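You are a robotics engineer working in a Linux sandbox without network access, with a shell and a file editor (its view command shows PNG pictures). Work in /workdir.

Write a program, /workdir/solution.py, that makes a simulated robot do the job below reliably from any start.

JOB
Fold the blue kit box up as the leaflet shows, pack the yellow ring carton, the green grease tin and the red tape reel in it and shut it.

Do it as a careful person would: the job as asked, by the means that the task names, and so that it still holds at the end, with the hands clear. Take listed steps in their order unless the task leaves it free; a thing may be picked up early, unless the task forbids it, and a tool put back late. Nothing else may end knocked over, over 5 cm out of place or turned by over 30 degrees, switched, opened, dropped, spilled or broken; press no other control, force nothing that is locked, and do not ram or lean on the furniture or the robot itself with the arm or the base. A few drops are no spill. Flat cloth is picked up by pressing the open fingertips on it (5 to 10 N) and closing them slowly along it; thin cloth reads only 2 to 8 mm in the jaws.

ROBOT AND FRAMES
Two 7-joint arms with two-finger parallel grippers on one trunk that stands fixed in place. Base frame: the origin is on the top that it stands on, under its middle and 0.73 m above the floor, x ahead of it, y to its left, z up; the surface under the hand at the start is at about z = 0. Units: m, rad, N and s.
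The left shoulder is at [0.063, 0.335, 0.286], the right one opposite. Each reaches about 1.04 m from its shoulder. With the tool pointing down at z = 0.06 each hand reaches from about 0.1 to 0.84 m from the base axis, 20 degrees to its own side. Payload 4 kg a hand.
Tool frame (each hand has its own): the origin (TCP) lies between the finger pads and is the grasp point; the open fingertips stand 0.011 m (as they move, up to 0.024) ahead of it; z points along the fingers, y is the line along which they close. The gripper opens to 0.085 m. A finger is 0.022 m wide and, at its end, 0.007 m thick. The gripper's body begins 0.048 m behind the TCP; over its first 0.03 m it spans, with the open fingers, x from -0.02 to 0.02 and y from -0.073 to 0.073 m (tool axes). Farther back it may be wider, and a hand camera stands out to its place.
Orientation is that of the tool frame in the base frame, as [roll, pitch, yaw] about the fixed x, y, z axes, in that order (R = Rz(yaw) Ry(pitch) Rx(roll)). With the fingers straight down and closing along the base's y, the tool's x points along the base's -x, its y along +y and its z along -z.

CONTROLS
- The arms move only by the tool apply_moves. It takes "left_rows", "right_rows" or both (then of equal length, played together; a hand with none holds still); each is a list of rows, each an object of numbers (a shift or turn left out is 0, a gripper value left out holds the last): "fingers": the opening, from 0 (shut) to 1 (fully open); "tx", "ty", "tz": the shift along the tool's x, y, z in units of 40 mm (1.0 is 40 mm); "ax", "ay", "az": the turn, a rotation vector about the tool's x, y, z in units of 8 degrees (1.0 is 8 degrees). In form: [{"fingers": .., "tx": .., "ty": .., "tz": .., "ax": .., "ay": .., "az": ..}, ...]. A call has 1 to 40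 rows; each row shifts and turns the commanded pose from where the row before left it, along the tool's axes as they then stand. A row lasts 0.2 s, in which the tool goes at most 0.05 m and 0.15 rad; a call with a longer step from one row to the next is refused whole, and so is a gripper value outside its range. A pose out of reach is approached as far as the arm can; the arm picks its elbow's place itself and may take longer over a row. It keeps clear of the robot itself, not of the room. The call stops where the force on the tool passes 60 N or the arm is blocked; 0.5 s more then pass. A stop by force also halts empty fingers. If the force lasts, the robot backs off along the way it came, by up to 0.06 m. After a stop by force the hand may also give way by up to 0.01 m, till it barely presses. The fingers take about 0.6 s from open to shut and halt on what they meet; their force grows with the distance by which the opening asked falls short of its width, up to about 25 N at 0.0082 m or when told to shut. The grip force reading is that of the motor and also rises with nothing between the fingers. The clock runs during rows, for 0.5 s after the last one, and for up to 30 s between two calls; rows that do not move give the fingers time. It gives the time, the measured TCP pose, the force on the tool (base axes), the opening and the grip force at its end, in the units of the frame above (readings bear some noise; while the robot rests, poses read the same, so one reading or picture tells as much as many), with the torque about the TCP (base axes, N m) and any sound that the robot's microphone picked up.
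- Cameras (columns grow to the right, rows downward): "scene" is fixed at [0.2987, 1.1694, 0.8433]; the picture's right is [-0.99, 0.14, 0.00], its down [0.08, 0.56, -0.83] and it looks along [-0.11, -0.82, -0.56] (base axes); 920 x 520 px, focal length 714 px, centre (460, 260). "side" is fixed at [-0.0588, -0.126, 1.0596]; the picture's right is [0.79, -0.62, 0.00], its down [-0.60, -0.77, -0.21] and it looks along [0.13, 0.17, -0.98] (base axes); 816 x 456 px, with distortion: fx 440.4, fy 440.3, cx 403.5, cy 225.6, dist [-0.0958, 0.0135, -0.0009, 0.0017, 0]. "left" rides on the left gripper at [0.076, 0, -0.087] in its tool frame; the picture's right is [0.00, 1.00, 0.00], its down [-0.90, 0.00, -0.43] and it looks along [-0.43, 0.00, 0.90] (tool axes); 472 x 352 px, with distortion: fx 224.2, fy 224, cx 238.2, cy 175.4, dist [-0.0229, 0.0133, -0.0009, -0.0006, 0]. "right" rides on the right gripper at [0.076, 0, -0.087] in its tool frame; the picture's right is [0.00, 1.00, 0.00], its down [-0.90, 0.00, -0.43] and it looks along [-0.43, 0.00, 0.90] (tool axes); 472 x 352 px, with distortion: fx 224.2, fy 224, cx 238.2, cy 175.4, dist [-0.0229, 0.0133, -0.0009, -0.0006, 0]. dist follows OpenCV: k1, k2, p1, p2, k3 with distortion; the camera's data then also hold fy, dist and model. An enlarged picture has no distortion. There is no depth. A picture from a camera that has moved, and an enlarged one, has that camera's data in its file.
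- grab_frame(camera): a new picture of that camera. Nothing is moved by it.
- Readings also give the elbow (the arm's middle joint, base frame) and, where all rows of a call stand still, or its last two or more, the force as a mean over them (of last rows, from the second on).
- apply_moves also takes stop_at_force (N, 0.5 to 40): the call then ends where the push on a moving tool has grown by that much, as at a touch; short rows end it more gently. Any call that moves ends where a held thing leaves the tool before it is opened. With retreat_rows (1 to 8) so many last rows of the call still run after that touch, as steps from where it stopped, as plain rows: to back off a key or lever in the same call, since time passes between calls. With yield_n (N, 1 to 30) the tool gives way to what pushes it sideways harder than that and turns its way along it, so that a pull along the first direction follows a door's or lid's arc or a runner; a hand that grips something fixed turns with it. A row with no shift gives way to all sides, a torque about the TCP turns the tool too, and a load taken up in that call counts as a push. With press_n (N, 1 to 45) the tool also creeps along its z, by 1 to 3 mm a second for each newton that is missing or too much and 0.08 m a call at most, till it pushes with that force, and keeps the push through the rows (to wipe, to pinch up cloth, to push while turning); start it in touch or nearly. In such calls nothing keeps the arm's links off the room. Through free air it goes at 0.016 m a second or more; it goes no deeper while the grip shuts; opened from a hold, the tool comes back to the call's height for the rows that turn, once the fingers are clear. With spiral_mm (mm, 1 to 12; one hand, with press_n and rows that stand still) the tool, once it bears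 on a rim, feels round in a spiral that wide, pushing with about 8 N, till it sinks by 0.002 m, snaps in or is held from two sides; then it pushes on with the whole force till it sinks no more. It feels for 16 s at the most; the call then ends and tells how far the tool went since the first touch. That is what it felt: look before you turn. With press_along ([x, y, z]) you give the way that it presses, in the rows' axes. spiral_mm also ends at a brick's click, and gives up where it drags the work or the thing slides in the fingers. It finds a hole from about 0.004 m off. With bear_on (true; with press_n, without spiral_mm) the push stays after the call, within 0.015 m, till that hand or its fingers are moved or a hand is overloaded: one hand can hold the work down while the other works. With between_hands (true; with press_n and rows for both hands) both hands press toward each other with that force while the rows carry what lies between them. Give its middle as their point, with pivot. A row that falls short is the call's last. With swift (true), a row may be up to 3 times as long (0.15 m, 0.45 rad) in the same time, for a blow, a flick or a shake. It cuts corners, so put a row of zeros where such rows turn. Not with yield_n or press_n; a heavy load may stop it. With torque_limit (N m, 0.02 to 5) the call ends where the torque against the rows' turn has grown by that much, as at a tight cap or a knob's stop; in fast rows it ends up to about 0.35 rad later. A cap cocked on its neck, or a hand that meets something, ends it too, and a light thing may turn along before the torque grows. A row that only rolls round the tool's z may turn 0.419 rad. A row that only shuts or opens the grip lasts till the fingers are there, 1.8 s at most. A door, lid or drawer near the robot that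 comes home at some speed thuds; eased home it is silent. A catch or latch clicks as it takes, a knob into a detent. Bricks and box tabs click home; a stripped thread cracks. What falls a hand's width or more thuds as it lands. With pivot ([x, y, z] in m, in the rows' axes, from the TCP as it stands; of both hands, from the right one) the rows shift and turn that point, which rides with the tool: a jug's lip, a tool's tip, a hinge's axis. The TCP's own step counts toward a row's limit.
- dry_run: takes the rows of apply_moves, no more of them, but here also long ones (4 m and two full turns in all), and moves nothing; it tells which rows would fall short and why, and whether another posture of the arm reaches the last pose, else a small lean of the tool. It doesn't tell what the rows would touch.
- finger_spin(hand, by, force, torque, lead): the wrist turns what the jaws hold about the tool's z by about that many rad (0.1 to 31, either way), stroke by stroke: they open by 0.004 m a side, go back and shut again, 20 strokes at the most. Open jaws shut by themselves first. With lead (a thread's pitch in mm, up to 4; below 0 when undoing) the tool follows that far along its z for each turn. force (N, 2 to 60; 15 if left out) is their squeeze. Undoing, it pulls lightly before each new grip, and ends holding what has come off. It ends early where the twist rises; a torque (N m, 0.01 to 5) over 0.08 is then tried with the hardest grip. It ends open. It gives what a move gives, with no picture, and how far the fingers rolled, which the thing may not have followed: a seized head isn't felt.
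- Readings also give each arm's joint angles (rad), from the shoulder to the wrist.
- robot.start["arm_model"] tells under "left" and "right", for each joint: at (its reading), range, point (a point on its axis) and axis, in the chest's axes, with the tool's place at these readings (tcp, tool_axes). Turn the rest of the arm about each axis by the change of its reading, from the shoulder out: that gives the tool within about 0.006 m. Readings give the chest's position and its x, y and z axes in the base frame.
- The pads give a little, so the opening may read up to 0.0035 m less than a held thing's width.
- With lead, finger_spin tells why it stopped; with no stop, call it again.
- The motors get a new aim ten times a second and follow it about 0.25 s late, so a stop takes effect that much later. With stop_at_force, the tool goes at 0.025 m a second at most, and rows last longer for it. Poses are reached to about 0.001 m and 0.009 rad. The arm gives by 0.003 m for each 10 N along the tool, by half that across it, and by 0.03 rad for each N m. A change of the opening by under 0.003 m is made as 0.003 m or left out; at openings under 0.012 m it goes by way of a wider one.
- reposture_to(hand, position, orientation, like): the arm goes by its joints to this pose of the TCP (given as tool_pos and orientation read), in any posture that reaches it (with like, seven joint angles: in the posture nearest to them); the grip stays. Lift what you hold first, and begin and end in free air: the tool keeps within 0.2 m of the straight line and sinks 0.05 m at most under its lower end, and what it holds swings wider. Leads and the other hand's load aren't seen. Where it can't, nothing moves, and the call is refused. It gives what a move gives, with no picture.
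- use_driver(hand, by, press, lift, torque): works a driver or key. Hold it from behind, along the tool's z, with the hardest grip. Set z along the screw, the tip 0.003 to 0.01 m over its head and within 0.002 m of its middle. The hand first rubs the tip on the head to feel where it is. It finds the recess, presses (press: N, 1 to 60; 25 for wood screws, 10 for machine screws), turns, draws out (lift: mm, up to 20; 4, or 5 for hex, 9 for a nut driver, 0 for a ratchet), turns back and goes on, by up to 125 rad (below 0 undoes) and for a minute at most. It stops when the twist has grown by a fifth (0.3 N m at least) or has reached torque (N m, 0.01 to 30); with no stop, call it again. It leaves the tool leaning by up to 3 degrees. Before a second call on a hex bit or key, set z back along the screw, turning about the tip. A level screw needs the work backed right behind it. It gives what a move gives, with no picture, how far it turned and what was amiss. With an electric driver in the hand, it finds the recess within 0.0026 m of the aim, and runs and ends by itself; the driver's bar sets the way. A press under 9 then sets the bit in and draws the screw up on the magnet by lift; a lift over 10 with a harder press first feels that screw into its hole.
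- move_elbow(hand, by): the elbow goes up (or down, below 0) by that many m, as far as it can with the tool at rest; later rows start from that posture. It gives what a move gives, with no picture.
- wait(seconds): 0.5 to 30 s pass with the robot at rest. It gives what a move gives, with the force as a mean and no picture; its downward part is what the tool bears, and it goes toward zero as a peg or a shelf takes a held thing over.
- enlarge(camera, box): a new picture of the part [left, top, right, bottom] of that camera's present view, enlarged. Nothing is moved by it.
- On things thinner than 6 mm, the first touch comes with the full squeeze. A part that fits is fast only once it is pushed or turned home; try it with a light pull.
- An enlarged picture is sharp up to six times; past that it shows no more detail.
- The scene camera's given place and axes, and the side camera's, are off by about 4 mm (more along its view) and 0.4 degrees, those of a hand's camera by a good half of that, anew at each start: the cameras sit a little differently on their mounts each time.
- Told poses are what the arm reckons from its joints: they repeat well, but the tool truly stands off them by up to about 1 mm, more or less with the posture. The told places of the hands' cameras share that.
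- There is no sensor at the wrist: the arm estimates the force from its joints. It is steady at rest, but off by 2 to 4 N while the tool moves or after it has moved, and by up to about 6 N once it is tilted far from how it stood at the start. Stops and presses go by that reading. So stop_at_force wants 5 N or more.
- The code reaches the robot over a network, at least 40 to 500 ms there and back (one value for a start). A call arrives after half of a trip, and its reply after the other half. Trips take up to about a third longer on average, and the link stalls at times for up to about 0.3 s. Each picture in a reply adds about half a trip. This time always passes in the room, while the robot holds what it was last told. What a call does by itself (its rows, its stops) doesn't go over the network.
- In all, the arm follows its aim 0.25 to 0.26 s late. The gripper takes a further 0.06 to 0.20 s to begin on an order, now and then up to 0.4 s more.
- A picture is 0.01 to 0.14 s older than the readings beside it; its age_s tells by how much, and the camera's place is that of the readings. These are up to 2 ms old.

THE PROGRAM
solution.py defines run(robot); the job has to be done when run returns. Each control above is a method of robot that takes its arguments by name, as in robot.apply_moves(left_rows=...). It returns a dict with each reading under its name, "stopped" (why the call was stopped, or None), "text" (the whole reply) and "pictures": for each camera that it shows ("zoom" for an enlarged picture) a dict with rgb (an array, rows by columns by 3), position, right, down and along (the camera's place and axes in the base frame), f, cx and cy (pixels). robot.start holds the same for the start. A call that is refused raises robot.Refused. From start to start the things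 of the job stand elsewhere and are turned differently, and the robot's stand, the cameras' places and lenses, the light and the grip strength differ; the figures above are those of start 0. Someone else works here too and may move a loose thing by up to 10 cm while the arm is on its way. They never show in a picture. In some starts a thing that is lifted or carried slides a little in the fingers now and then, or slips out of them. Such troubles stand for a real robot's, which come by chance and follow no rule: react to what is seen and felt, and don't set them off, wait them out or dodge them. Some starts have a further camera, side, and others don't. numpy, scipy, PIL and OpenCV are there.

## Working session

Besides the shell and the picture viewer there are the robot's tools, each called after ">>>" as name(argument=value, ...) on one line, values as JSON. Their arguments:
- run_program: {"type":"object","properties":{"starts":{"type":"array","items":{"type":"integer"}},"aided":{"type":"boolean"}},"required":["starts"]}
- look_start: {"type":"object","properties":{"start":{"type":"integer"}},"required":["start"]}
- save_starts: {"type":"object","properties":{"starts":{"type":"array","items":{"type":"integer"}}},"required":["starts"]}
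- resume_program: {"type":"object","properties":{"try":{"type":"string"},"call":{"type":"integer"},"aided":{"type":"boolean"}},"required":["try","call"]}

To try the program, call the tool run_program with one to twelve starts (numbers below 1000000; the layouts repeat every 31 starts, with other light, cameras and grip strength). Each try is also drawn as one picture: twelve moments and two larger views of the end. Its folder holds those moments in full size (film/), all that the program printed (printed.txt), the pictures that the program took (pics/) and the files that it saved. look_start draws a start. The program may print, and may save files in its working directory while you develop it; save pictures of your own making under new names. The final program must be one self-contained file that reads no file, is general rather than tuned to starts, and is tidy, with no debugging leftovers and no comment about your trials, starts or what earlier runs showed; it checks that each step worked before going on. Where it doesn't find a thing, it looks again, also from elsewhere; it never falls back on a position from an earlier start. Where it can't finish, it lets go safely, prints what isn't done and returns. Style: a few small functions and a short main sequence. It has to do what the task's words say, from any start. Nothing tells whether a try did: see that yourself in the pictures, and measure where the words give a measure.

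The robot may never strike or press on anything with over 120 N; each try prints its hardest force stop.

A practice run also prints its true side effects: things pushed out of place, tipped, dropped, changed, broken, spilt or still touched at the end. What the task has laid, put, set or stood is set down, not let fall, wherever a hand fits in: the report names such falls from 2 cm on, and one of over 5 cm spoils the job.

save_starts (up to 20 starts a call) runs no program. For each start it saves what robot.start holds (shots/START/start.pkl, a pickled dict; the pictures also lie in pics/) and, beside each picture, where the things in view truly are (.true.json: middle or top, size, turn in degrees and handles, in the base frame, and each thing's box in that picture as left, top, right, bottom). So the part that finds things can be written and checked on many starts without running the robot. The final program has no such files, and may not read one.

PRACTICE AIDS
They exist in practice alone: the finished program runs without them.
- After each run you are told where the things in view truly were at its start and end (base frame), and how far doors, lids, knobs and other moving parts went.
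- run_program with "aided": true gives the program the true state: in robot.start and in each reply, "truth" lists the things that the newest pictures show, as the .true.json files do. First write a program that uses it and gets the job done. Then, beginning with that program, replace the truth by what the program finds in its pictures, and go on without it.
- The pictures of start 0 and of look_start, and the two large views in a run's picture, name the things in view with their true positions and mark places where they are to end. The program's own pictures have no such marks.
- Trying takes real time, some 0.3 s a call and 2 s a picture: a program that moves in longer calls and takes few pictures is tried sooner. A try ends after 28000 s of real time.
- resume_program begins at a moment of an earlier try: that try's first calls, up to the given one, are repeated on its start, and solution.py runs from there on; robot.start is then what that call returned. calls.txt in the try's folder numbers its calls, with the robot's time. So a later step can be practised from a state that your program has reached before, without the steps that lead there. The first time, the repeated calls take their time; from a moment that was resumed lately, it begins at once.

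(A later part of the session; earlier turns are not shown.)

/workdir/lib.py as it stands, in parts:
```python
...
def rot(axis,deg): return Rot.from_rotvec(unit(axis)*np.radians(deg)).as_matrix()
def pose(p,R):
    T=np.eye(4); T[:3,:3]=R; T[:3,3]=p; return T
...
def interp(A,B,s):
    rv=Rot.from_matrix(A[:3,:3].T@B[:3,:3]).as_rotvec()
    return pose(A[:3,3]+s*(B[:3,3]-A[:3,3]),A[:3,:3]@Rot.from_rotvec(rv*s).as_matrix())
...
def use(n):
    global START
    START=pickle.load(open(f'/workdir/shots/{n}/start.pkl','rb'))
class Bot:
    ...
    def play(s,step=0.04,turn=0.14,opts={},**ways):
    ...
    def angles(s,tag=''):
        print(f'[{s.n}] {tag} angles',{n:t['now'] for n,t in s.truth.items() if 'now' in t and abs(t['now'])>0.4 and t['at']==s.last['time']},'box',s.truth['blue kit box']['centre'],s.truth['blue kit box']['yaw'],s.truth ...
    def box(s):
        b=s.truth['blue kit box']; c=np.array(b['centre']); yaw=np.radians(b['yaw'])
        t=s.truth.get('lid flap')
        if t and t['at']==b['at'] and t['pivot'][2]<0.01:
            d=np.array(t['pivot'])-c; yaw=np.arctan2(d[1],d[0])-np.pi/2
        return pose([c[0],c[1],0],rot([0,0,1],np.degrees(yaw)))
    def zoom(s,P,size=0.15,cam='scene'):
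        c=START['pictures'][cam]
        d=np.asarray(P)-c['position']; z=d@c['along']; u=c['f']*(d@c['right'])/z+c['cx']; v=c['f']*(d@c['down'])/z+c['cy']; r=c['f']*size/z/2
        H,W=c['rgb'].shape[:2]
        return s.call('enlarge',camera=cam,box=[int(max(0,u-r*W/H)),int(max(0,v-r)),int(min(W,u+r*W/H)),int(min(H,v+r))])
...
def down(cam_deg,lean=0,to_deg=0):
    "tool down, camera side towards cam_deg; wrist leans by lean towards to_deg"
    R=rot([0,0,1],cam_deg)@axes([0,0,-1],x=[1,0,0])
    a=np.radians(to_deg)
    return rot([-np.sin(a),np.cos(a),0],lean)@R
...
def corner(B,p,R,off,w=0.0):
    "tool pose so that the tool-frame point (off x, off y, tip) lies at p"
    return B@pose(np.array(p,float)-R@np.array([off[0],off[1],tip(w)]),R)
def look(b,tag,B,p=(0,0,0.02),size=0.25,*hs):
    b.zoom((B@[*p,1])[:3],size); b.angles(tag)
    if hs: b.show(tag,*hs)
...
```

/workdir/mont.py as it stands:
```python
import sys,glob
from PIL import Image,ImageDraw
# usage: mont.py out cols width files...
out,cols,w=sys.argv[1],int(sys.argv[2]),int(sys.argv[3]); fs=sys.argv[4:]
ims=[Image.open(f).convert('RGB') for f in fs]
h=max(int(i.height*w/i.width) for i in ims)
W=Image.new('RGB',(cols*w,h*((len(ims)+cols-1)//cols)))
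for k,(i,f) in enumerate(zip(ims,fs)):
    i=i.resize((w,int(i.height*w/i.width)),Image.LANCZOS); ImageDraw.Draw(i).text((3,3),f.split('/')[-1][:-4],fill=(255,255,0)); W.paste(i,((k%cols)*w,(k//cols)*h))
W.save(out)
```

```bash
cd /workdir; tail -2 runs/021_start8/calls.txt; cat >> lib.py <<'E'
def front(b,h,B,cam,roll,dbg=True):
    Hf=B@pose([0,-0.0816,0],rot([0,0,1],-90)); L=0.082; w=0.06
    R=rot([1,0,0],roll)@down(90*cam,5,0); sg=np.sign((R@[0,1,0])[0]); low=-np.sign(R[2,0])*0.011
    C=lambda x,z:corner(Hf,[x,0,z],R,(low,sg*w/2),w)
    see=lambda t:look(b,t,Hf,(0,0,0.03),0.16,h)
    b.play(**{h:[(C(L+0.008,0.07),w),C(L+0.008,0.012)]})
    b.play(**{h:[C(L+0.008,0.002),C(L+0.008,-0.002),C(L-0.010,-0.002)]},step=0.006); see('in')
    way=[C(L*np.cos(np.radians(t))-np.interp(t,[30,85],[0.010,0.003]),L*np.sin(np.radians(t))*0.85-0.001) for t in np.arange(5,86,5)]
    b.play(**{h:way[:8]},step=0.01); see('40')
    b.play(**{h:way[8:]},step=0.01); see('85')
    b.play(**{h:[C(0.03,0.07),C(0.075,0.07),C(0.075,0.10)]},step=0.02); see('free')
def rollover(b,h,B,cam,roll):
    Hf=B@pose([0,-0.0816,0],rot([0,0,1],-90)); L=0.082
    R=rot([1,0,0],roll)@down(90*cam); sg=np.sign((R@[0,1,0])[0])
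    see=lambda t:look(b,t,Hf,(0,0,0.03),0.16,h)
    D=lambda x,z,w:(corner(Hf,[x,0,z],R,(0,-sg*w/2),w),w)   # inner face of the inner pad
    w=0.03
    b.play(**{h:[D(0.095,0.10,w),D(0.095,0.04,w)]})
    b.play(**{h:[D(L*np.cos(t)+0.013,L*np.sin(t)-0.012,w) for t in np.radians(np.arange(40,91,10))]},step=0.012); see('up')
    r=0.029
    for ph in ((15,30,45),(60,75,90)):
        b.play(**{h:[D(-0.0035-r*np.sin(t)+0.008*np.cos(t)+0.004,0.0405+r*np.cos(t)+0.002*np.sin(t),w) for t in np.radians(ph)]},step=0.006); see(ph)
    for x,z,w in ((-0.026,0.034,0.03),(-0.024,0.026,0.027),(-0.019,0.019,0.022),(-0.014,0.015,0.016),(-0.0035,0.013,0)):
        r=b.play(**{h:[D(x,z,w)]*3},step=0.004); see((x,z,w)); print(r['text'][-200:] if 'lick' in r['text'] else '')
    b.play(**{h:[D(-0.0035-0.0125,0.013,0.025)]*3}); see('open')
    b.play(**{h:[D(-0.0035-0.0125,0.08,0.025)]}); see('out')
E
cat > exp/e13.py <<'E'
def run(robot):
    use(8)
    b=Bot(robot); b.zoom([0.25,0.0,0],0.3); B=b.box(); h='left'
    front(b,h,B,-1,12)
    rollover(b,h,b.box(),-1,12)
E
./mk exp/e13.py; python - <<'E'
import sys; sys.path.insert(0,'/workdir')
from lib import *
B=pose([.259,.018,0],rot([0,0,1],-176)); Hf=B@pose([0,-0.0816,0],rot([0,0,1],-90))
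R=Hf[:3,:3]@rot([1,0,0],12)@down(-90,5,0); print(R)
E
```

```text
86 148.6 s apply_moves
87 150.4 s apply_moves
[[ 0.9758  0.0876 -0.2005]
 [ 0.0682 -0.9925 -0.1014]
 [-0.2079  0.0853 -0.9744]]
```

>>> resume_program(try="021_start8", call=87, aided=true)

```text
start 8: the program ran to its end; ended at 188 s after 31 calls; force stops 0; side effects: kit box is still touched; picture: runs/022_start8/film.png
truly, at the start (base frame, m): blue kit box middle [0.214, 0.049, 0.002], turned -172.0 degrees; yellow ring carton middle [0.186, 0.325, 0.009], turned 36.0 degrees; blue kit box inside top [0.214, 0.047, 0.003], turned -172.0 degrees; green grease tin middle [0.176, -0.363, 0.009], turned 133.0 degrees; red tape reel middle [0.038, -0.222, 0.009], turned 64.0 degrees; leaflet middle [0.511, -0.101, 0.133], turned -90.0 degrees; blue kit box left lid wing middle [0.332, -0.137, 0.002], turned to 0.0 degrees (shut 90.0, open 0.0); blue kit box lid flap middle [0.253, -0.237, 0.002], turned to 0.0 degrees (shut 90.0, open 0.0); blue kit box lid middle [0.241, -0.147, 0.002], turned to 0.0 degrees (shut 90.0, open 0.0); blue kit box left front ear middle [0.3, 0.164, 0.002], turned to 0.0 degrees (shut 90.0, open 0.0); blue kit box left side middle [0.314, 0.063, 0.002], turned to 0.0 degrees (shut 90.0, open 0.0); blue kit box left back ear middle [0.327, -0.037, 0.002], turned to 0.0 degrees (shut 90.0, open 0.0); blue kit box front wall middle [0.2, 0.149, 0.002], turned to -0.0 degrees (shut 90.0, open 0.0); blue kit box wall top middle [0.197, 0.172, 0.002], turned to 0.0 degrees (shut 90.0, open 0.0); blue kit box inner wall middle [0.194, 0.194, 0.002], turned to 0.0 degrees (shut 90.0, open 0.0); blue kit box right lid wing middle [0.15, -0.162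, 0.002], turned to 0.0 degrees (shut 90.0, open 0.0)
truly, at the end (base frame, m): blue kit box middle [0.259, 0.018, 0.001], turned -176.0 degrees; yellow ring carton middle [0.186, 0.325, 0.009], turned 36.0 degrees; blue kit box inside top [0.259, 0.016, 0.003], turned -176.0 degrees; green grease tin middle [0.176, -0.363, 0.009], turned 133.0 degrees; red tape reel middle [0.038, -0.222, 0.009], turned 64.0 degrees; blue kit box back wall middle [0.266, -0.083, 0.001], turned to 0.2 degrees (shut 90.0, open 0.0); blue kit box left back ear middle [0.333, -0.055, 0.028], turned to 89.2 degrees (shut 90.0, open 0.0); blue kit box right back ear middle [0.196, -0.067, 0.028], turned to 85.7 degrees (shut 90.0, open 0.0); blue kit box left side middle [0.348, 0.024, 0.02], turned to 67.4 degrees (shut 90.0, open 0.0); blue kit box left front ear middle [0.32, 0.101, 0.029], turned to 88.8 degrees (shut 90.0, open 0.0); blue kit box right side middle [0.17, 0.011, 0.019], turned to 65.6 degrees (shut 90.0, open 0.0); blue kit box right front ear middle [0.186, 0.092, 0.029], turned to 86.5 degrees (shut 90.0, open 0.0); blue kit box front wall middle [0.252, 0.119, 0.002], turned to -0.0 degrees (shut 90.0, open 0.0); blue kit box wall top middle [0.25, 0.142, 0.002], turned to 13.4 degrees (shut 90.0, open 0.0); blue kit box inner wall middle [0.248, 0.164, 0.007], turned to -1.5 degrees (shut 90.0, open 0.0); blue kit box lid middle [0.273, -0.179, 0.002], turned to -0.2 degrees (shut 90.0, open 0.0)
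truly, parts that move: blue kit box left lid wing turns from 90 (shut) to 0 (open) degrees: 0 at the start, 0 to 0 on the way, 0 at the end; blue kit box lid flap turns from 90 (shut) to 0 (open) degrees: 0 at the start, 0 to 0 on the way, 0 at the end; blue kit box lid turns from 90 (shut) to 0 (open) degrees: 0 at the start, -0.6 to 0 on the way, -0.2 at the end; blue kit box left front ear turns from 90 (shut) to 0 (open) degrees: 0 at the start, -4.8 to 168.3 on the way, 88.8 at the end; blue kit box left side turns from 90 (shut) to 0 (open) degrees: 0 at the start, 0 to 82.1 on the way, 67.4 at the end; blue kit box left back ear turns from 90 (shut) to 0 (open) degrees: 0 at the start, -4.7 to 169.5 on the way, 89.2 at the end; blue kit box front wall turns from 90 (shut) to 0 (open) degrees: -0 at the start, -0 to 0.2 on the way, -0 at the end; blue kit box wall top turns from 90 (shut) to 0 (open) degrees: 0 at the start, 0 to 13.4 on the way, 13.4 at the end

[17] (60, 75, 90) left t=173.3 err(mm) [-0.5 -0.5 -0.5] rot 0.004 F [ 0.4 -1.8  0.3] w 0.0297 g 0.0
[19] (-0.026, 0.034, 0.03) angles {'left back ear': 89.2, 'right back ear': 85.7, 'left side': 67.4, 'right side': 65.6, 'inner wall': -1.5, 'wall top': 13.4, 'left front ear': 88.8, 'right front ear': 86.5} box [0.259, 0.018, 0.001] -176.0 0
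[19] (-0.026, 0.034, 0.03) left t=175.6 err(mm) [-0.6 -0.3  0. ] rot 0.002 F [ 0.7 -2.3  0.9] w 0.0297 g 0.0

[21] (-0.024, 0.026, 0.027) angles {'left back ear': 89.2, 'right back ear': 85.7, 'left side': 67.4, 'right side': 65.6, 'inner wall': -1.5, 'wall top': 13.4, 'left front ear': 88.8, 'right front ear': 86.5} box [0.259, 0.018, 0.001] -176.0 0
[21] (-0.024, 0.026, 0.027) left t=177.7 err(mm) [-0.5 -0.9 -0.3] rot 0.002 F [-0.9 -1.  -0.2] w 0.0269 g 0.1

[23] (-0.019, 0.019, 0.022) angles {'left back ear': 89.2, 'right back ear': 85.7, 'left side': 67.4, 'right side': 65.6, 'inner wall': -1.5, 'wall top': 13.4, 'left front ear': 88.8, 'right front ear': 86.5} box [0.259, 0.018, 0.001] -176.0 0
[23] (-0.019, 0.019, 0.022) left t=179.7 err(mm) [-0.3 -0.1  0.2] rot 0.002 F [-0.1 -1.6  0.4] w 0.0216 g 0.1

[25] (-0.014, 0.015, 0.016) angles {'left back ear': 89.2, 'right back ear': 85.7, 'left side': 67.4, 'right side': 65.6, 'inner wall': -1.5, 'wall top': 13.4, 'left front ear': 88.8, 'right front ear': 86.5} box [0.259, 0.018, 0.001] -176.0 0
[25] (-0.014, 0.015, 0.016) left t=181.8 err(mm) [-0.7 -0.4 -0.2] rot 0.003 F [-1.1 -2.4  0.5] w 0.0157 g 0.2

[27] (-0.0035, 0.013, 0) angles {'left back ear': 89.2, 'right back ear': 85.7, 'left side': 67.4, 'right side': 65.6, 'inner wall': -1.5, 'wall top': 13.4, 'left front ear': 88.8, 'right front ear': 86.5} box [0.259, 0.018, 0.001] -176.0 0
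[27] (-0.0035, 0.013, 0) left t=183.7 err(mm) [-0.2  0.  -0.2] rot 0.003 F [-1.3 -2.2  0.7] w 0.0 g 19.5

[29] open angles {'left back ear': 89.2, 'right back ear': 85.7, 'left side': 67.4, 'right side': 65.6, 'inner wall': -1.5, 'wall top': 13.4, 'left front ear': 88.8, 'right front ear': 86.5} box [0.259, 0.018, 0.001] -176.0 0
[29] open left t=185.7 err(mm) [-0.  -0.1  0.1] rot 0.003 F [-1.4 -2.4  0.8] w 0.0249 g 0.0
[31] out angles {'left back ear': 89.2, 'right back ear': 85.7, 'left side': 67.4, 'right side': 65.6, 'inner wall': -1.5, 'wall top': 13.4, 'left front ear': 88.8, 'right front ear': 86.5} box [0.259, 0.018, 0.001] -176.0 0
[31] out left t=187.4 err(mm) [-0.7  0.5 -0.4] rot 0.001 F [-1.3 -2.8 -1.6] w 0.0249 g 0.1
```

```bash
cd /workdir; python - <<'E'
s=open('lib.py').read()
s=s.replace("""print(f'[{s.n}] {tag} angles',{n:t['now'] for n,t in s.truth.items() if 'now' in t and abs(t['now'])>0.4 and t['at']==s.last['time']},""",
"""old=getattr(s,'old',{}); s.old=dict(old); new={n:t['now'] for n,t in s.truth.items() if 'now' in t and abs(t['now']-old.get(n,0))>1.0}; s.old.update(new)
        print(f'[{s.n}] {tag}',new,""")
open('lib.py','w').write(s)
E
head -8 runs/022_start8/printed.txt | cut -c1-330; python mont.py v/m.png 2 660 $(ls runs/022_start8/pics/*_zoom.png | head -3|tail -2)
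```

```text
cmd restored (150.4, (0.2514, 0.1867, 0.1238), (0.2615, -0.0203, 0.0284)) (150.4, (0.2513, 0.1868, 0.124), (0.2614, -0.0199, 0.0282))
[4] in angles {'left back ear': 89.3, 'right back ear': 85.7, 'left side': 67.4, 'right side': 65.6, 'left front ear': 88.8, 'right front ear': 86.5} box [0.259, 0.018, 0.001] -176.0 0
[4] in left t=154.4 err(mm) [-1.   6.7  0.4] rot 0.021 F [ 0.7 14.9  3.4] w 0.0647 g 9.6
[6] 40 angles {'left back ear': 89.2, 'right back ear': 85.7, 'left side': 67.4, 'right side': 65.6, 'inner wall': -1.5, 'wall top': 13.4, 'left front ear': 88.8, 'right front ear': 86.5} box [0.259, 0.017, 0.001] -176.0 0
[6] 40 left t=157.3 err(mm) [ 0.6 -0.3  0.1] rot 0.005 F [-1.2  1.  -0.8] w 0.0608 g 0.1
[8] 85 angles {'left back ear': 89.2, 'right back ear': 85.7, 'left side': 67.4, 'right side': 65.6, 'inner wall': -1.5, 'wall top': 13.4, 'left front ear': 88.8, 'right front ear': 86.5} box [0.259, 0.017, 0.001] -176.0 0
[8] 85 left t=160.3 err(mm) [ 0.1 -0.8 -0.2] rot 0.003 F [0.9 0.  1. ] w 0.0608 g 0.0
[10] free angles {'left back ear': 89.2, 'right back ear': 85.7, 'left side': 67.4, 'right side': 65.6, 'inner wall': -1.5, 'wall top': 13.4, 'left front ear': 88.8, 'right front ear': 86.5} box [0.259, 0.017, 0.001] -176.0 0
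```

View /workdir/v/m.png

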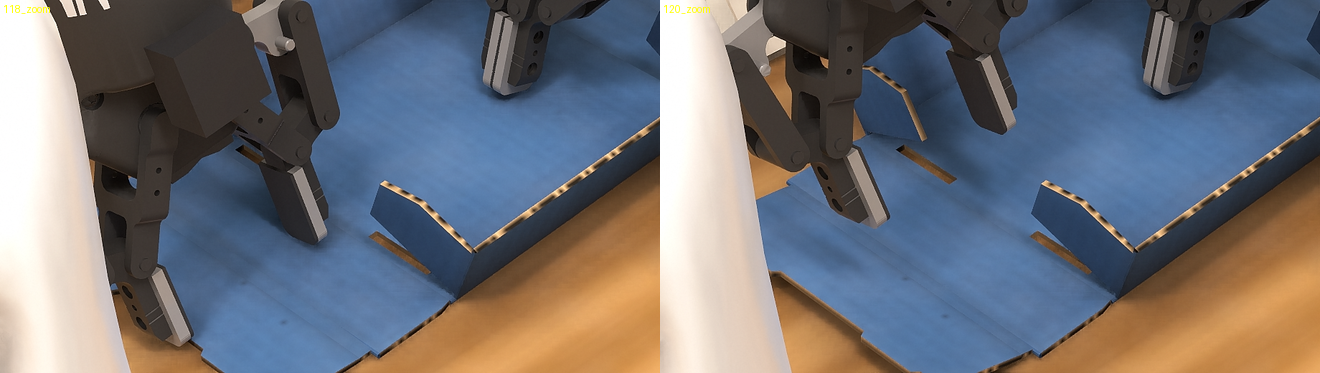

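```bash
cd /workdir; python - <<'E'
s=open('lib.py').read()
s=s[:s.index('def front(')]
s+='''def front(b,h,B,cam,roll,dbg=True):
    Hf=B@pose([0,-0.1206,0],rot([0,0,1],-90)); L=0.043; w=0.06; pre=0.014
    R=rot([1,0,0],roll)@down(90*cam,5,0); sg=np.sign((R@[0,1,0])[0]); low=-np.sign(R[2,0])*0.011
    C=lambda x,z:corner(Hf,[x,0,z],R,(low,sg*w/2),w)
    see=lambda t:look(b,t,Hf,(0,0,0.03),0.16,h)
    b.play(**{h:[(C(L+0.008,0.07),w),C(L+0.008,0.012)]})
    b.play(**{h:[C(L+0.008,0.002),C(L+0.008,-0.002),C(L-pre,-0.002)]},step=0.006)
    way=[C(L*np.cos(np.radians(t))-np.interp(t,[35,70],[pre,0.006]),L*np.sin(np.radians(t))*0.75-0.001) for t in np.arange(5,66,5)]
    b.play(**{h:way},step=0.006); see('65')
    b.play(**{h:[C(0.05,0.03),C(0.05,0.06)]},step=0.02); see('free')
def rollover(b,h,B,cam,roll):
    Hf=B@pose([0,-0.0816,0],rot([0,0,1],-90)); L=0.082
    R=rot([1,0,0],roll)@down(90*cam); sg=np.sign((R@[0,1,0])[0])
    see=lambda t:look(b,t,Hf,(0,0,0.03),0.16,h)
    D=lambda x,z,w:(corner(Hf,[x,0,z],R,(0,-sg*w/2),w),w)   # inner face of the inner pad
    w=0.03; rho=0.058
    b.play(**{h:[D(0.105,0.06,w),D(0.105,0.008,w)]})
    for ts in ((10,20,30),(40,50,60),(70,80,90),(100,110,117)):
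        b.play(**{h:[D(rho*np.cos(t)+0.010,rho*np.sin(t),w) for t in np.radians(ts)]},step=0.012); see(ts)
    for x,z,w in ((-0.026,0.043,0.03),(-0.026,0.034,0.03),(-0.024,0.026,0.027),(-0.019,0.019,0.022),(-0.014,0.015,0.016),(-0.0035,0.013,0)):
        r=b.play(**{h:[D(x,z,w)]*3},step=0.004); see((x,z,w))
        if 'lick' in r['text']: print(r['text'][-200:])
    b.play(**{h:[D(-0.0035-0.0125,0.013,0.025)]*3}); see('open')
    b.play(**{h:[D(-0.0035-0.0125,0.08,0.025)]}); see('out')
'''
open('lib.py','w').write(s)
E
./mk exp/e13.py
```

```text
(no output)
```

>>> resume_program(try="021_start8", call=87, aided=true)

```text
start 8: the program ran to its end; ended at 188 s after 32 calls; force stops 0; side effects: kit box is still touched; picture: runs/023_start8/film.png
truly, at the start (base frame, m): blue kit box middle [0.214, 0.049, 0.002], turned -172.0 degrees; yellow ring carton middle [0.186, 0.325, 0.009], turned 36.0 degrees; blue kit box inside top [0.214, 0.047, 0.003], turned -172.0 degrees; green grease tin middle [0.176, -0.363, 0.009], turned 133.0 degrees; red tape reel middle [0.038, -0.222, 0.009], turned 64.0 degrees; leaflet middle [0.511, -0.101, 0.133], turned -90.0 degrees; blue kit box left lid wing middle [0.332, -0.137, 0.002], turned to 0.0 degrees (shut 90.0, open 0.0); blue kit box lid flap middle [0.253, -0.237, 0.002], turned to 0.0 degrees (shut 90.0, open 0.0); blue kit box lid middle [0.241, -0.147, 0.002], turned to 0.0 degrees (shut 90.0, open 0.0); blue kit box left front ear middle [0.3, 0.164, 0.002], turned to 0.0 degrees (shut 90.0, open 0.0); blue kit box left side middle [0.314, 0.063, 0.002], turned to 0.0 degrees (shut 90.0, open 0.0); blue kit box left back ear middle [0.327, -0.037, 0.002], turned to 0.0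 degrees (shut 90.0, open 0.0); blue kit box front wall middle [0.2, 0.149, 0.002], turned to -0.0 degrees (shut 90.0, open 0.0); blue kit box wall top middle [0.197, 0.172, 0.002], turned to 0.0 degrees (shut 90.0, open 0.0); blue kit box inner wall middle [0.194, 0.194, 0.002], turned to 0.0 degrees (shut 90.0, open 0.0); blue kit box right lid wing middle [0.15, -0.162, 0.002], turned to 0.0 degrees (shut 90.0, open 0.0)
truly, at the end (base frame, m): blue kit box middle [0.259, 0.016, 0.001], turned -175.0 degrees; yellow ring carton middle [0.186, 0.325, 0.009], turned 36.0 degrees; blue kit box inside top [0.259, 0.015, 0.003], turned -175.0 degrees; green grease tin middle [0.176, -0.363, 0.009], turned 133.0 degrees; red tape reel middle [0.038, -0.222, 0.009], turned 64.0 degrees; blue kit box back wall middle [0.267, -0.084, 0.001], turned to 0.2 degrees (shut 90.0, open 0.0); blue kit box left back ear middle [0.333, -0.056, 0.028], turned to 89.2 degrees (shut 90.0, open 0.0); blue kit box right back ear middle [0.196, -0.069, 0.028], turned to 85.7 degrees (shut 90.0, open 0.0); blue kit box left side middle [0.348, 0.024, 0.02], turned to 67.4 degrees (shut 90.0, open 0.0); blue kit box left front ear middle [0.319, 0.1, 0.029], turned to 88.8 degrees (shut 90.0, open 0.0); blue kit box right side middle [0.17, 0.009, 0.019], turned to 65.6 degrees (shut 90.0, open 0.0); blue kit box right front ear middle [0.185, 0.091, 0.029], turned to 86.5 degrees (shut 90.0, open 0.0); blue kit box front wall middle [0.251, 0.117, 0.002], turned to 0.3 degrees (shut 90.0, open 0.0); blue kit box wall top middle [0.249, 0.14, 0.002], turned to 0.4 degrees (shut 90.0, open 0.0); blue kit box inner wall middle [0.248, 0.16, 0.011], turned to 27.0 degrees (shut 90.0, open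 0.0); blue kit box lid middle [0.275, -0.18, 0.002], turned to -0.2 degrees (shut 90.0, open 0.0)
truly, parts that move: blue kit box left lid wing turns from 90 (shut) to 0 (open) degrees: 0 at the start, 0 to 0 on the way, 0 at the end; blue kit box lid flap turns from 90 (shut) to 0 (open) degrees: 0 at the start, 0 to 0 on the way, 0 at the end; blue kit box lid turns from 90 (shut) to 0 (open) degrees: 0 at the start, -0.2 to 0 on the way, -0.2 at the end; blue kit box left front ear turns from 90 (shut) to 0 (open) degrees: 0 at the start, 0 to 88.8 on the way, 88.8 at the end; blue kit box left side turns from 90 (shut) to 0 (open) degrees: 0 at the start, 0 to 67.5 on the way, 67.4 at the end; blue kit box left back ear turns from 90 (shut) to 0 (open) degrees: 0 at the start, 0 to 89.3 on the way, 89.2 at the end; blue kit box front wall turns from 90 (shut) to 0 (open) degrees: -0 at the start, -0.3 to 0.3 on the way, 0.3 at the end; blue kit box wall top turns from 90 (shut) to 0 (open) degrees: 0 at the start, 0 to 5.9 on the way, 0.4 at the end
.2615, -0.0203, 0.0284)) (150.4, (0.2513, 0.1868, 0.124), (0.2614, -0.0199, 0.0282))
[5] 65 {'left back ear': 89.2, 'right back ear': 85.7, 'left side': 67.4, 'right side': 65.6, 'inner wall': 58.0, 'wall top': 5.7, 'left front ear': 88.8, 'right front ear': 86.5} box [0.259, 0.015, 0.001] -175.0 0
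[5] 65 left t=158.5 err(mm) [-2.9  5.6  3.3] rot 0.031 F [-4.3 10.7 16.3] w 0.0644 g 10.1
[7] free {'inner wall': 26.9, 'wall top': 0.7} box [0.259, 0.015, 0.001] -175.0 0
[7] free left t=160.6 err(mm) [-0.7 -0.3 -0.4] rot 0.005 F [ 0.  -2.5  0.1] w 0.0605 g 0.1
[10] (10, 20, 30) {} box [0.259, 0.016, 0.001] -175.0 0
[10] (10, 20, 30) left t=165.2 err(mm) [ 0.2 -0.5  0.4] rot 0.006 F [-0.9 -2.5 -1.3] w 0.03 g 0.1
[12] (40, 50, 60) {} box [0.259, 0.016, 0.001] -175.0 0
[12] (40, 50, 60) left t=167.0 err(mm) [ 0.2 -0.6 -0. ] rot 0.007 F [-0.9  0.1  0.4] w 0.03 g 0.0
[14] (70, 80, 90) {} box [0.259, 0.016, 0.001] -175.0 0
[14] (70, 80, 90) left t=169.0 err(mm) [-0.3 -0.7  0. ] rot 0.006 F [0.1 0.3 0. ] w 0.03 g 0.1
[16] (100, 110, 117) {} box [0.259, 0.016, 0.001] -175.0 0
[16] (100, 110, 117) left t=170.8 err(mm) [-0.3 -0.9 -0.6] rot 0.007 F [ 0.4 -1.2  1. ] w 0.03 g 0.0
[18] (-0.026, 0.043, 0.03) {} box [0.259, 0.016, 0.001] -175.0 0
[18] (-0.026, 0.043, 0.03) left t=173.2 err(mm) [-0.6 -0.7  0.3] rot 0.006 F [ 0.3 -2.   1.2] w 0.03 g 0.0
[20] (-0.026, 0.034, 0.03) {} box [0.259, 0.016, 0.001] -175.0 0
[20] (-0.026, 0.034, 0.03) left t=175.5 err(mm) [ 0.2 -1.   0. ] rot 0.006 F [ 0.2 -2.2  1.2] w 0.03 g 0.1
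[22] (-0.024, 0.026, 0.027) {} box [0.259, 0.016, 0.001] -175.0 0
[22] (-0.024, 0.026, 0.027) left t=177.6 err(mm) [ 0.  -0.6  0.1] rot 0.006 F [-1.3 -1.6 -0.3] w 0.0272 g 0.0
[24] (-0.019, 0.019, 0.022) {} box [0.259, 0.016, 0.001] -175.0 0
[24] (-0.019, 0.019, 0.022) left t=179.7 err(mm) [ 0.3 -0.9  0.4] rot 0.006 F [-0.9 -1.7  1.1] w 0.0221 g 0.2
[26] (-0.014, 0.015, 0.016) {} box [0.259, 0.016, 0.001] -175.0 0
[26] (-0.014, 0.015, 0.016) left t=181.7 err(mm) [-0.1 -0.3 -0.1] rot 0.006 F [-1.8 -2.8  0.7] w 0.0157 g 0.0
[28] (-0.0035, 0.013, 0) {} box [0.259, 0.016, 0.001] -175.0 0
[28] (-0.0035, 0.013, 0) left t=183.6 err(mm) [-0.7 -0.7 -0.1] rot 0.006 F [-1.3 -2.2  0.5] w 0.0 g 20.2
[30] open {} box [0.259, 0.016, 0.001] -175.0 0
[30] open left t=185.8 err(mm) [-0.4 -0.5  0.2] rot 0.006 F [-1.2 -2.4 -0.4] w 0.0249 g 0.0
[32] out {} box [0.259, 0.016, 0.001] -175.0 0
[32] out left t=187.7 err(mm) [-0.1 -0.2 -0. ] rot 0.005 F [-1.9 -1.7 -1.4] w 0.0249 g 0.1
```

```bash
cd /workdir; cat runs/023_start8/printed.txt | cut -c1-250|head -22; python mont.py v/m.png 4 440 $(ls runs/023_start8/pics/*_zoom.png | tail -12)
```

```text
cmd restored (150.4, (0.2514, 0.1867, 0.1238), (0.2615, -0.0203, 0.0284)) (150.4, (0.2513, 0.1868, 0.124), (0.2614, -0.0199, 0.0282))
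[5] 65 {'left back ear': 89.2, 'right back ear': 85.7, 'left side': 67.4, 'right side': 65.6, 'inner wall': 58.0, 'wall top': 5.7, 'left front ear': 88.8, 'right front ear': 86.5} box [0.259, 0.015, 0.001] -175.0 0
[5] 65 left t=158.5 err(mm) [-2.9  5.6  3.3] rot 0.031 F [-4.3 10.7 16.3] w 0.0644 g 10.1
[7] free {'inner wall': 26.9, 'wall top': 0.7} box [0.259, 0.015, 0.001] -175.0 0
[7] free left t=160.6 err(mm) [-0.7 -0.3 -0.4] rot 0.005 F [ 0.  -2.5  0.1] w 0.0605 g 0.1
[10] (10, 20, 30) {} box [0.259, 0.016, 0.001] -175.0 0
[10] (10, 20, 30) left t=165.2 err(mm) [ 0.2 -0.5  0.4] rot 0.006 F [-0.9 -2.5 -1.3] w 0.03 g 0.1
[12] (40, 50, 60) {} box [0.259, 0.016, 0.001] -175.0 0
[12] (40, 50, 60) left t=167.0 err(mm) [ 0.2 -0.6 -0. ] rot 0.007 F [-0.9  0.1  0.4] w 0.03 g 0.0
[14] (70, 80, 90) {} box [0.259, 0.016, 0.001] -175.0 0
[14] (70, 80, 90) left t=169.0 err(mm) [-0.3 -0.7  0. ] rot 0.006 F [0.1 0.3 0. ] w 0.03 g 0.1
[16] (100, 110, 117) {} box [0.259, 0.016, 0.001] -175.0 0
[16] (100, 110, 117) left t=170.8 err(mm) [-0.3 -0.9 -0.6] rot 0.007 F [ 0.4 -1.2  1. ] w 0.03 g 0.0
[18] (-0.026, 0.043, 0.03) {} box [0.259, 0.016, 0.001] -175.0 0
[18] (-0.026, 0.043, 0.03) left t=173.2 err(mm) [-0.6 -0.7  0.3] rot 0.006 F [ 0.3 -2.   1.2] w 0.03 g 0.0
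[20] (-0.026, 0.034, 0.03) {} box [0.259, 0.016, 0.001] -175.0 0
[20] (-0.026, 0.034, 0.03) left t=175.5 err(mm) [ 0.2 -1.   0. ] rot 0.006 F [ 0.2 -2.2  1.2] w 0.03 g 0.1
[22] (-0.024, 0.026, 0.027) {} box [0.259, 0.016, 0.001] -175.0 0
[22] (-0.024, 0.026, 0.027) left t=177.6 err(mm) [ 0.  -0.6  0.1] rot 0.006 F [-1.3 -1.6 -0.3] w 0.0272 g 0.0
[24] (-0.019, 0.019, 0.022) {} box [0.259, 0.016, 0.001] -175.0 0
[24] (-0.019, 0.019, 0.022) left t=179.7 err(mm) [ 0.3 -0.9  0.4] rot 0.006 F [-0.9 -1.7  1.1] w 0.0221 g 0.2
[26] (-0.014, 0.015, 0.016) {} box [0.259, 0.016, 0.001] -175.0 0
```

View /workdir/v/m.png

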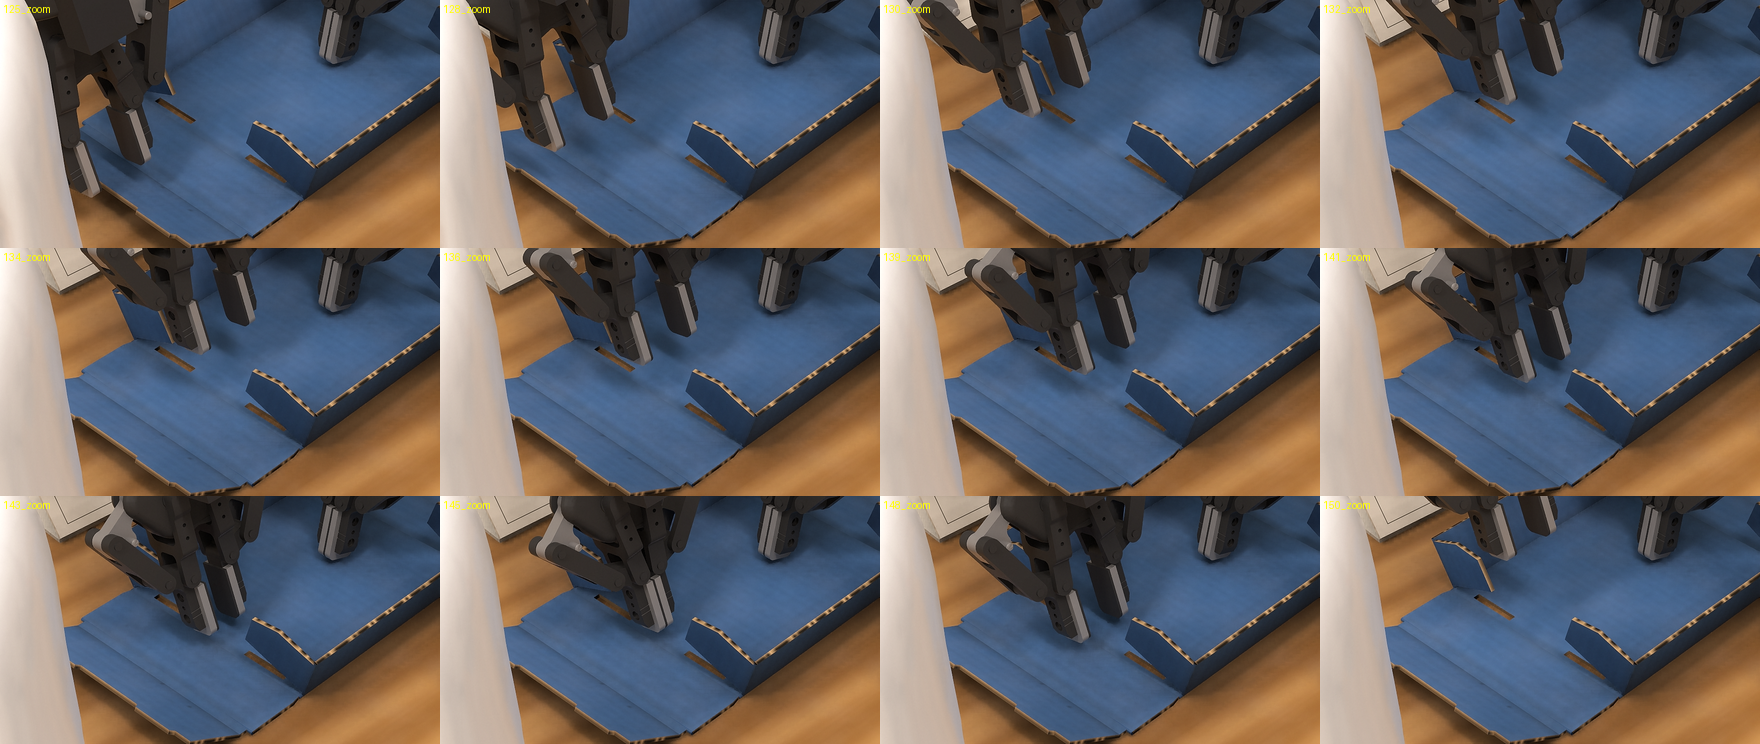

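```bash
cd /workdir; python - <<'E'
s=open('lib.py').read()
s=s.replace("""    way=[C(L*np.cos(np.radians(t))-np.interp(t,[35,70],[pre,0.006]),L*np.sin(np.radians(t))*0.75-0.001) for t in np.arange(5,66,5)]
    b.play(**{h:way},step=0.006); see('65')
    b.play(**{h:[C(0.05,0.03),C(0.05,0.06)]},step=0.02); see('free')
""","""    way=[C(L*np.cos(np.radians(t))-pre,L*np.sin(np.radians(t))*0.8-0.001) for t in np.arange(5,46,5)]
    b.play(**{h:way},step=0.006); see('45')
    b.play(**{h:[C(0.05,0.02),C(0.05,0.001)]},step=0.012); see('free')
    Hf=B@pose([0,-0.0816,0],rot([0,0,1],-90))
    b.play(**{h:[C(x/1000,z/1000) for x,z in((74,1),(70,8),(63,18),(52,31))]},step=0.008); see('a')
    b.play(**{h:[C(x/1000,z/1000) for x,z in((40,42),(23,52))]},step=0.008); see('b')
    b.play(**{h:[C(x/1000,z/1000) for x,z in((0,57),(-21,53))]},step=0.008); see('c')
    b.play(**{h:[C(x/1000,z/1000) for x,z in((0,57),(23,55),(55,55),(55,90))]},step=0.02); see('free')
""")
s=s.replace("D(0.105,0.06,w),D(0.105,0.008,w)","D(0.075,0.09,w),D(0.075,0.05,w)").replace("((10,20,30),(40,50,60),(70,80,90),(100,110,117))","((60,70,80,90),(100,110,117))")
open('lib.py','w').write(s)
E
./mk exp/e13.py
```

```text
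(no output)
```

>>> resume_program(try="021_start8", call=87, aided=true)

```text
start 8: the program ran to its end; ended at 194 s after 36 calls; force stops 0; side effects: kit box is still touched; kit box inner is still touched; picture: runs/024_start8/film.png
truly, at the start (base frame, m): blue kit box middle [0.214, 0.049, 0.002], turned -172.0 degrees; yellow ring carton middle [0.186, 0.325, 0.009], turned 36.0 degrees; blue kit box inside top [0.214, 0.047, 0.003], turned -172.0 degrees; green grease tin middle [0.176, -0.363, 0.009], turned 133.0 degrees; red tape reel middle [0.038, -0.222, 0.009], turned 64.0 degrees; leaflet middle [0.511, -0.101, 0.133], turned -90.0 degrees; blue kit box left lid wing middle [0.332, -0.137, 0.002], turned to 0.0 degrees (shut 90.0, open 0.0); blue kit box lid flap middle [0.253, -0.237, 0.002], turned to 0.0 degrees (shut 90.0, open 0.0); blue kit box lid middle [0.241, -0.147, 0.002], turned to 0.0 degrees (shut 90.0, open 0.0); blue kit box left front ear middle [0.3, 0.164, 0.002], turned to 0.0 degrees (shut 90.0, open 0.0); blue kit box left side middle [0.314, 0.063, 0.002], turned to 0.0 degrees (shut 90.0, open 0.0); blue kit box left back ear middle [0.327, -0.037, 0.002], turned to 0.0 degrees (shut 90.0, open 0.0); blue kit box front wall middle [0.2, 0.149, 0.002], turned to -0.0 degrees (shut 90.0, open 0.0); blue kit box wall top middle [0.197, 0.172, 0.002], turned to 0.0 degrees (shut 90.0, open 0.0); blue kit box inner wall middle [0.194, 0.194, 0.002], turned to 0.0 degrees (shut 90.0, open 0.0); blue kit box right lid wing middle [0.15, -0.162, 0.002], turned to 0.0 degrees (shut 90.0, open 0.0)
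truly, at the end (base frame, m): blue kit box middle [0.26, 0.01, 0.002], turned -176.0 degrees; yellow ring carton middle [0.186, 0.325, 0.009], turned 36.0 degrees; blue kit box inside top [0.26, 0.008, 0.003], turned -176.0 degrees; green grease tin middle [0.176, -0.363, 0.009], turned 133.0 degrees; red tape reel middle [0.038, -0.222, 0.009], turned 64.0 degrees; blue kit box inner wall middle [0.252, 0.107, 0.061], turned to 40.3 degrees (shut 90.0, open 0.0); blue kit box wall top middle [0.252, 0.11, 0.039], turned to 1.6 degrees (shut 90.0, open 0.0); blue kit box back wall middle [0.268, -0.091, 0.002], turned to 0.0 degrees (shut 90.0, open 0.0); blue kit box left back ear middle [0.333, -0.064, 0.027], turned to 89.0 degrees (shut 90.0, open 0.0); blue kit box front wall middle [0.253, 0.1, 0.019], turned to 62.5 degrees (shut 90.0, open 0.0); blue kit box right back ear middle [0.199, -0.075, 0.027], turned to 85.5 degrees (shut 90.0, open 0.0); blue kit box left side middle [0.348, 0.016, 0.02], turned to 69.7 degrees (shut 90.0, open 0.0); blue kit box right side middle [0.172, 0.003, 0.02], turned to 69.5 degrees (shut 90.0, open 0.0); blue kit box left front ear middle [0.319, 0.093, 0.028], turned to 88.8 degrees (shut 90.0, open 0.0); blue kit box right front ear middle [0.188, 0.084, 0.028], turned to 86.6 degrees (shut 90.0, open 0.0); blue kit box lid middle [0.275, -0.187, 0.002], turned to -0.0 degrees (shut 90.0, open 0.0)
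truly, parts that move: blue kit box left lid wing turns from 90 (shut) to 0 (open) degrees: 0 at the start, 0 to 0 on the way, 0 at the end; blue kit box lid flap turns from 90 (shut) to 0 (open) degrees: 0 at the start, 0 to 0 on the way, 0 at the end; blue kit box lid turns from 90 (shut) to 0 (open) degrees: 0 at the start, -0.2 to 0 on the way, -0 at the end; blue kit box left front ear turns from 90 (shut) to 0 (open) degrees: 0 at the start, 0 to 106.1 on the way, 88.8 at the end; blue kit box left side turns from 90 (shut) to 0 (open) degrees: 0 at the start, 0 to 69.7 on the way, 69.7 at the end; blue kit box left back ear turns from 90 (shut) to 0 (open) degrees: 0 at the start, 0 to 89.3 on the way, 89 at the end; blue kit box front wall turns from 90 (shut) to 0 (open) degrees: -0 at the start, -0.3 to 96.1 on the way, 62.5 at the end; blue kit box wall top turns from 90 (shut) to 0 (open) degrees: 0 at the start, 0 to 13.5 on the way, 1.6 at the end
': 66.9, 'inner wall': 53.7, 'wall top': 6.4, 'left front ear': 106.1, 'right front ear': 105.3, 'front wall': 96.1} box [0.259, 0.016, 0.001] -175.0 0
[20] (100, 110, 117) left t=176.5 err(mm) [-0.3 -1.3  1.4] rot 0.002 F [-1.9 -1.3  4.7] w 0.0316 g 0.0
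[22] (-0.026, 0.043, 0.03) {'inner wall': 58.7} box [0.259, 0.016, 0.001] -175.0 0
[22] (-0.026, 0.043, 0.03) left t=178.9 err(mm) [ 0.2 -1.7  2.4] rot 0.005 F [-3.5 -2.4  6.2] w 0.0344 g 0.3
[24] (-0.026, 0.034, 0.03) {'inner wall': 65.1, 'left front ear': 100.1, 'right front ear': 101.0, 'front wall': 91.8} box [0.259, 0.016, 0.001] -175.0 0
[24] (-0.026, 0.034, 0.03) left t=181.2 err(mm) [ 0.9 -1.7  2.7] rot 0.003 F [-2.4 -1.6  8.1] w 0.0364 g 2.1
[26] (-0.024, 0.026, 0.027) {'left side': 68.6, 'right side': 68.1, 'inner wall': 62.4, 'left front ear': 105.0, 'right front ear': 105.6, 'front wall': 95.5} box [0.259, 0.016, 0.001] -175.0 0
[26] (-0.024, 0.026, 0.027) left t=183.3 err(mm) [ 1.  -1.3  3.3] rot 0.009 F [-1.3 -0.7  8.6] w 0.0336 g 2.8
[28] (-0.019, 0.019, 0.022) {'left front ear': 103.4, 'right front ear': 103.6} box [0.259, 0.016, 0.001] -175.0 0
[28] (-0.019, 0.019, 0.022) left t=185.2 err(mm) [ 0.7 -1.9  4.4] rot 0.006 F [-1.2 -2.6 11.2] w 0.0344 g 6.6
[30] (-0.014, 0.015, 0.016) {'inner wall': 66.7, 'left front ear': 101.8, 'right front ear': 102.1, 'front wall': 93.2} box [0.259, 0.016, 0.001] -175.0 0
[30] (-0.014, 0.015, 0.016) left t=187.2 err(mm) [ 0.6 -3.2  5.4] rot 0.010 F [-3.2 -3.2 13.1] w 0.0353 g 5.2
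  stopped: stopped in row 3 (left hand): the held thing left the tool; the commanded pose is now the measured one
[32] (-0.0035, 0.013, 0) {'inner wall': 69.9, 'left front ear': 96.9, 'right front ear': 97.2, 'front wall': 89.9} box [0.259, 0.016, 0.002] -175.0 0
[32] (-0.0035, 0.013, 0) left t=189.8 err(mm) [0. 0. 0.] rot 0.000 F [-0.7  0.   5.1] w 0.0347 g 5.2
  stopped: stopped in row 3 (left hand): the held thing left the tool; the commanded pose is now the measured one
[34] open {'left side': 69.7, 'right side': 69.5, 'inner wall': 71.7, 'wall top': 7.5, 'left front ear': 94.5, 'right front ear': 94.9, 'front wall': 88.6} box [0.259, 0.016, 0.002] -175.0 0
[34] open left t=191.9 err(mm) [0. 0. 0.] rot 0.000 F [ 0.5 -1.1  4.5] w 0.0347 g 4.7
[36] out {'inner wall': 40.3, 'wall top': 1.6, 'left front ear': 88.8, 'right front ear': 86.6, 'front wall': 62.5} box [0.26, 0.01, 0.002] -176.0 0
[36] out left t=193.5 err(mm) [ 0.   0.1 -1.7] rot 0.007 F [-0.8 -2.1  0.3] w 0.0344 g 5.9
```

```bash
cd /workdir; cat runs/024_start8/printed.txt | cut -c1-250|head -12; python mont.py v/m.png 4 440 $(ls runs/024_start8/pics/*_zoom.png | tail -16)
```

```text
cmd restored (150.4, (0.2514, 0.1867, 0.1238), (0.2615, -0.0203, 0.0284)) (150.4, (0.2513, 0.1868, 0.124), (0.2614, -0.0199, 0.0282))
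[5] 45 {'left back ear': 89.2, 'right back ear': 85.7, 'left side': 67.4, 'right side': 65.6, 'inner wall': 37.9, 'wall top': 10.4, 'left front ear': 88.8, 'right front ear': 86.5} box [0.259, 0.015, 0.001] -176.0 0
[5] 45 left t=157.7 err(mm) [-3.1  7.8  2.8] rot 0.034 F [-1.8 17.9 10.3] w 0.0652 g 11.8
[7] free {'inner wall': 15.4, 'wall top': 0.4} box [0.259, 0.015, 0.001] -176.0 0
[7] free left t=159.9 err(mm) [-0.2 -0.2 -0.8] rot 0.006 F [-0.5 -2.1  1. ] w 0.0605 g 0.1
[9] a {'inner wall': 53.8, 'wall top': 13.3, 'front wall': 5.7} box [0.259, 0.016, 0.001] -175.0 0
[9] a left t=163.0 err(mm) [0.  0.8 0.3] rot 0.010 F [1.2 3.5 2.2] w 0.0616 g 2.7
[11] b {'inner wall': 65.6, 'front wall': 33.1} box [0.259, 0.016, 0.001] -175.0 0
[11] b left t=165.4 err(mm) [0.4 0.8 0. ] rot 0.009 F [1.  1.6 2.6] w 0.0616 g 2.6
[13] c {'inner wall': 74.7, 'front wall': 74.5} box [0.259, 0.016, 0.001] -175.0 0
[13] c left t=168.0 err(mm) [0.7 3.5 2.3] rot 0.009 F [-1.  12.3  8.8] w 0.0599 g 0.1
[15] free {'inner wall': 38.6, 'wall top': 1.4, 'front wall': 35.9} box [0.259, 0.016, 0.001] -175.0 0
```

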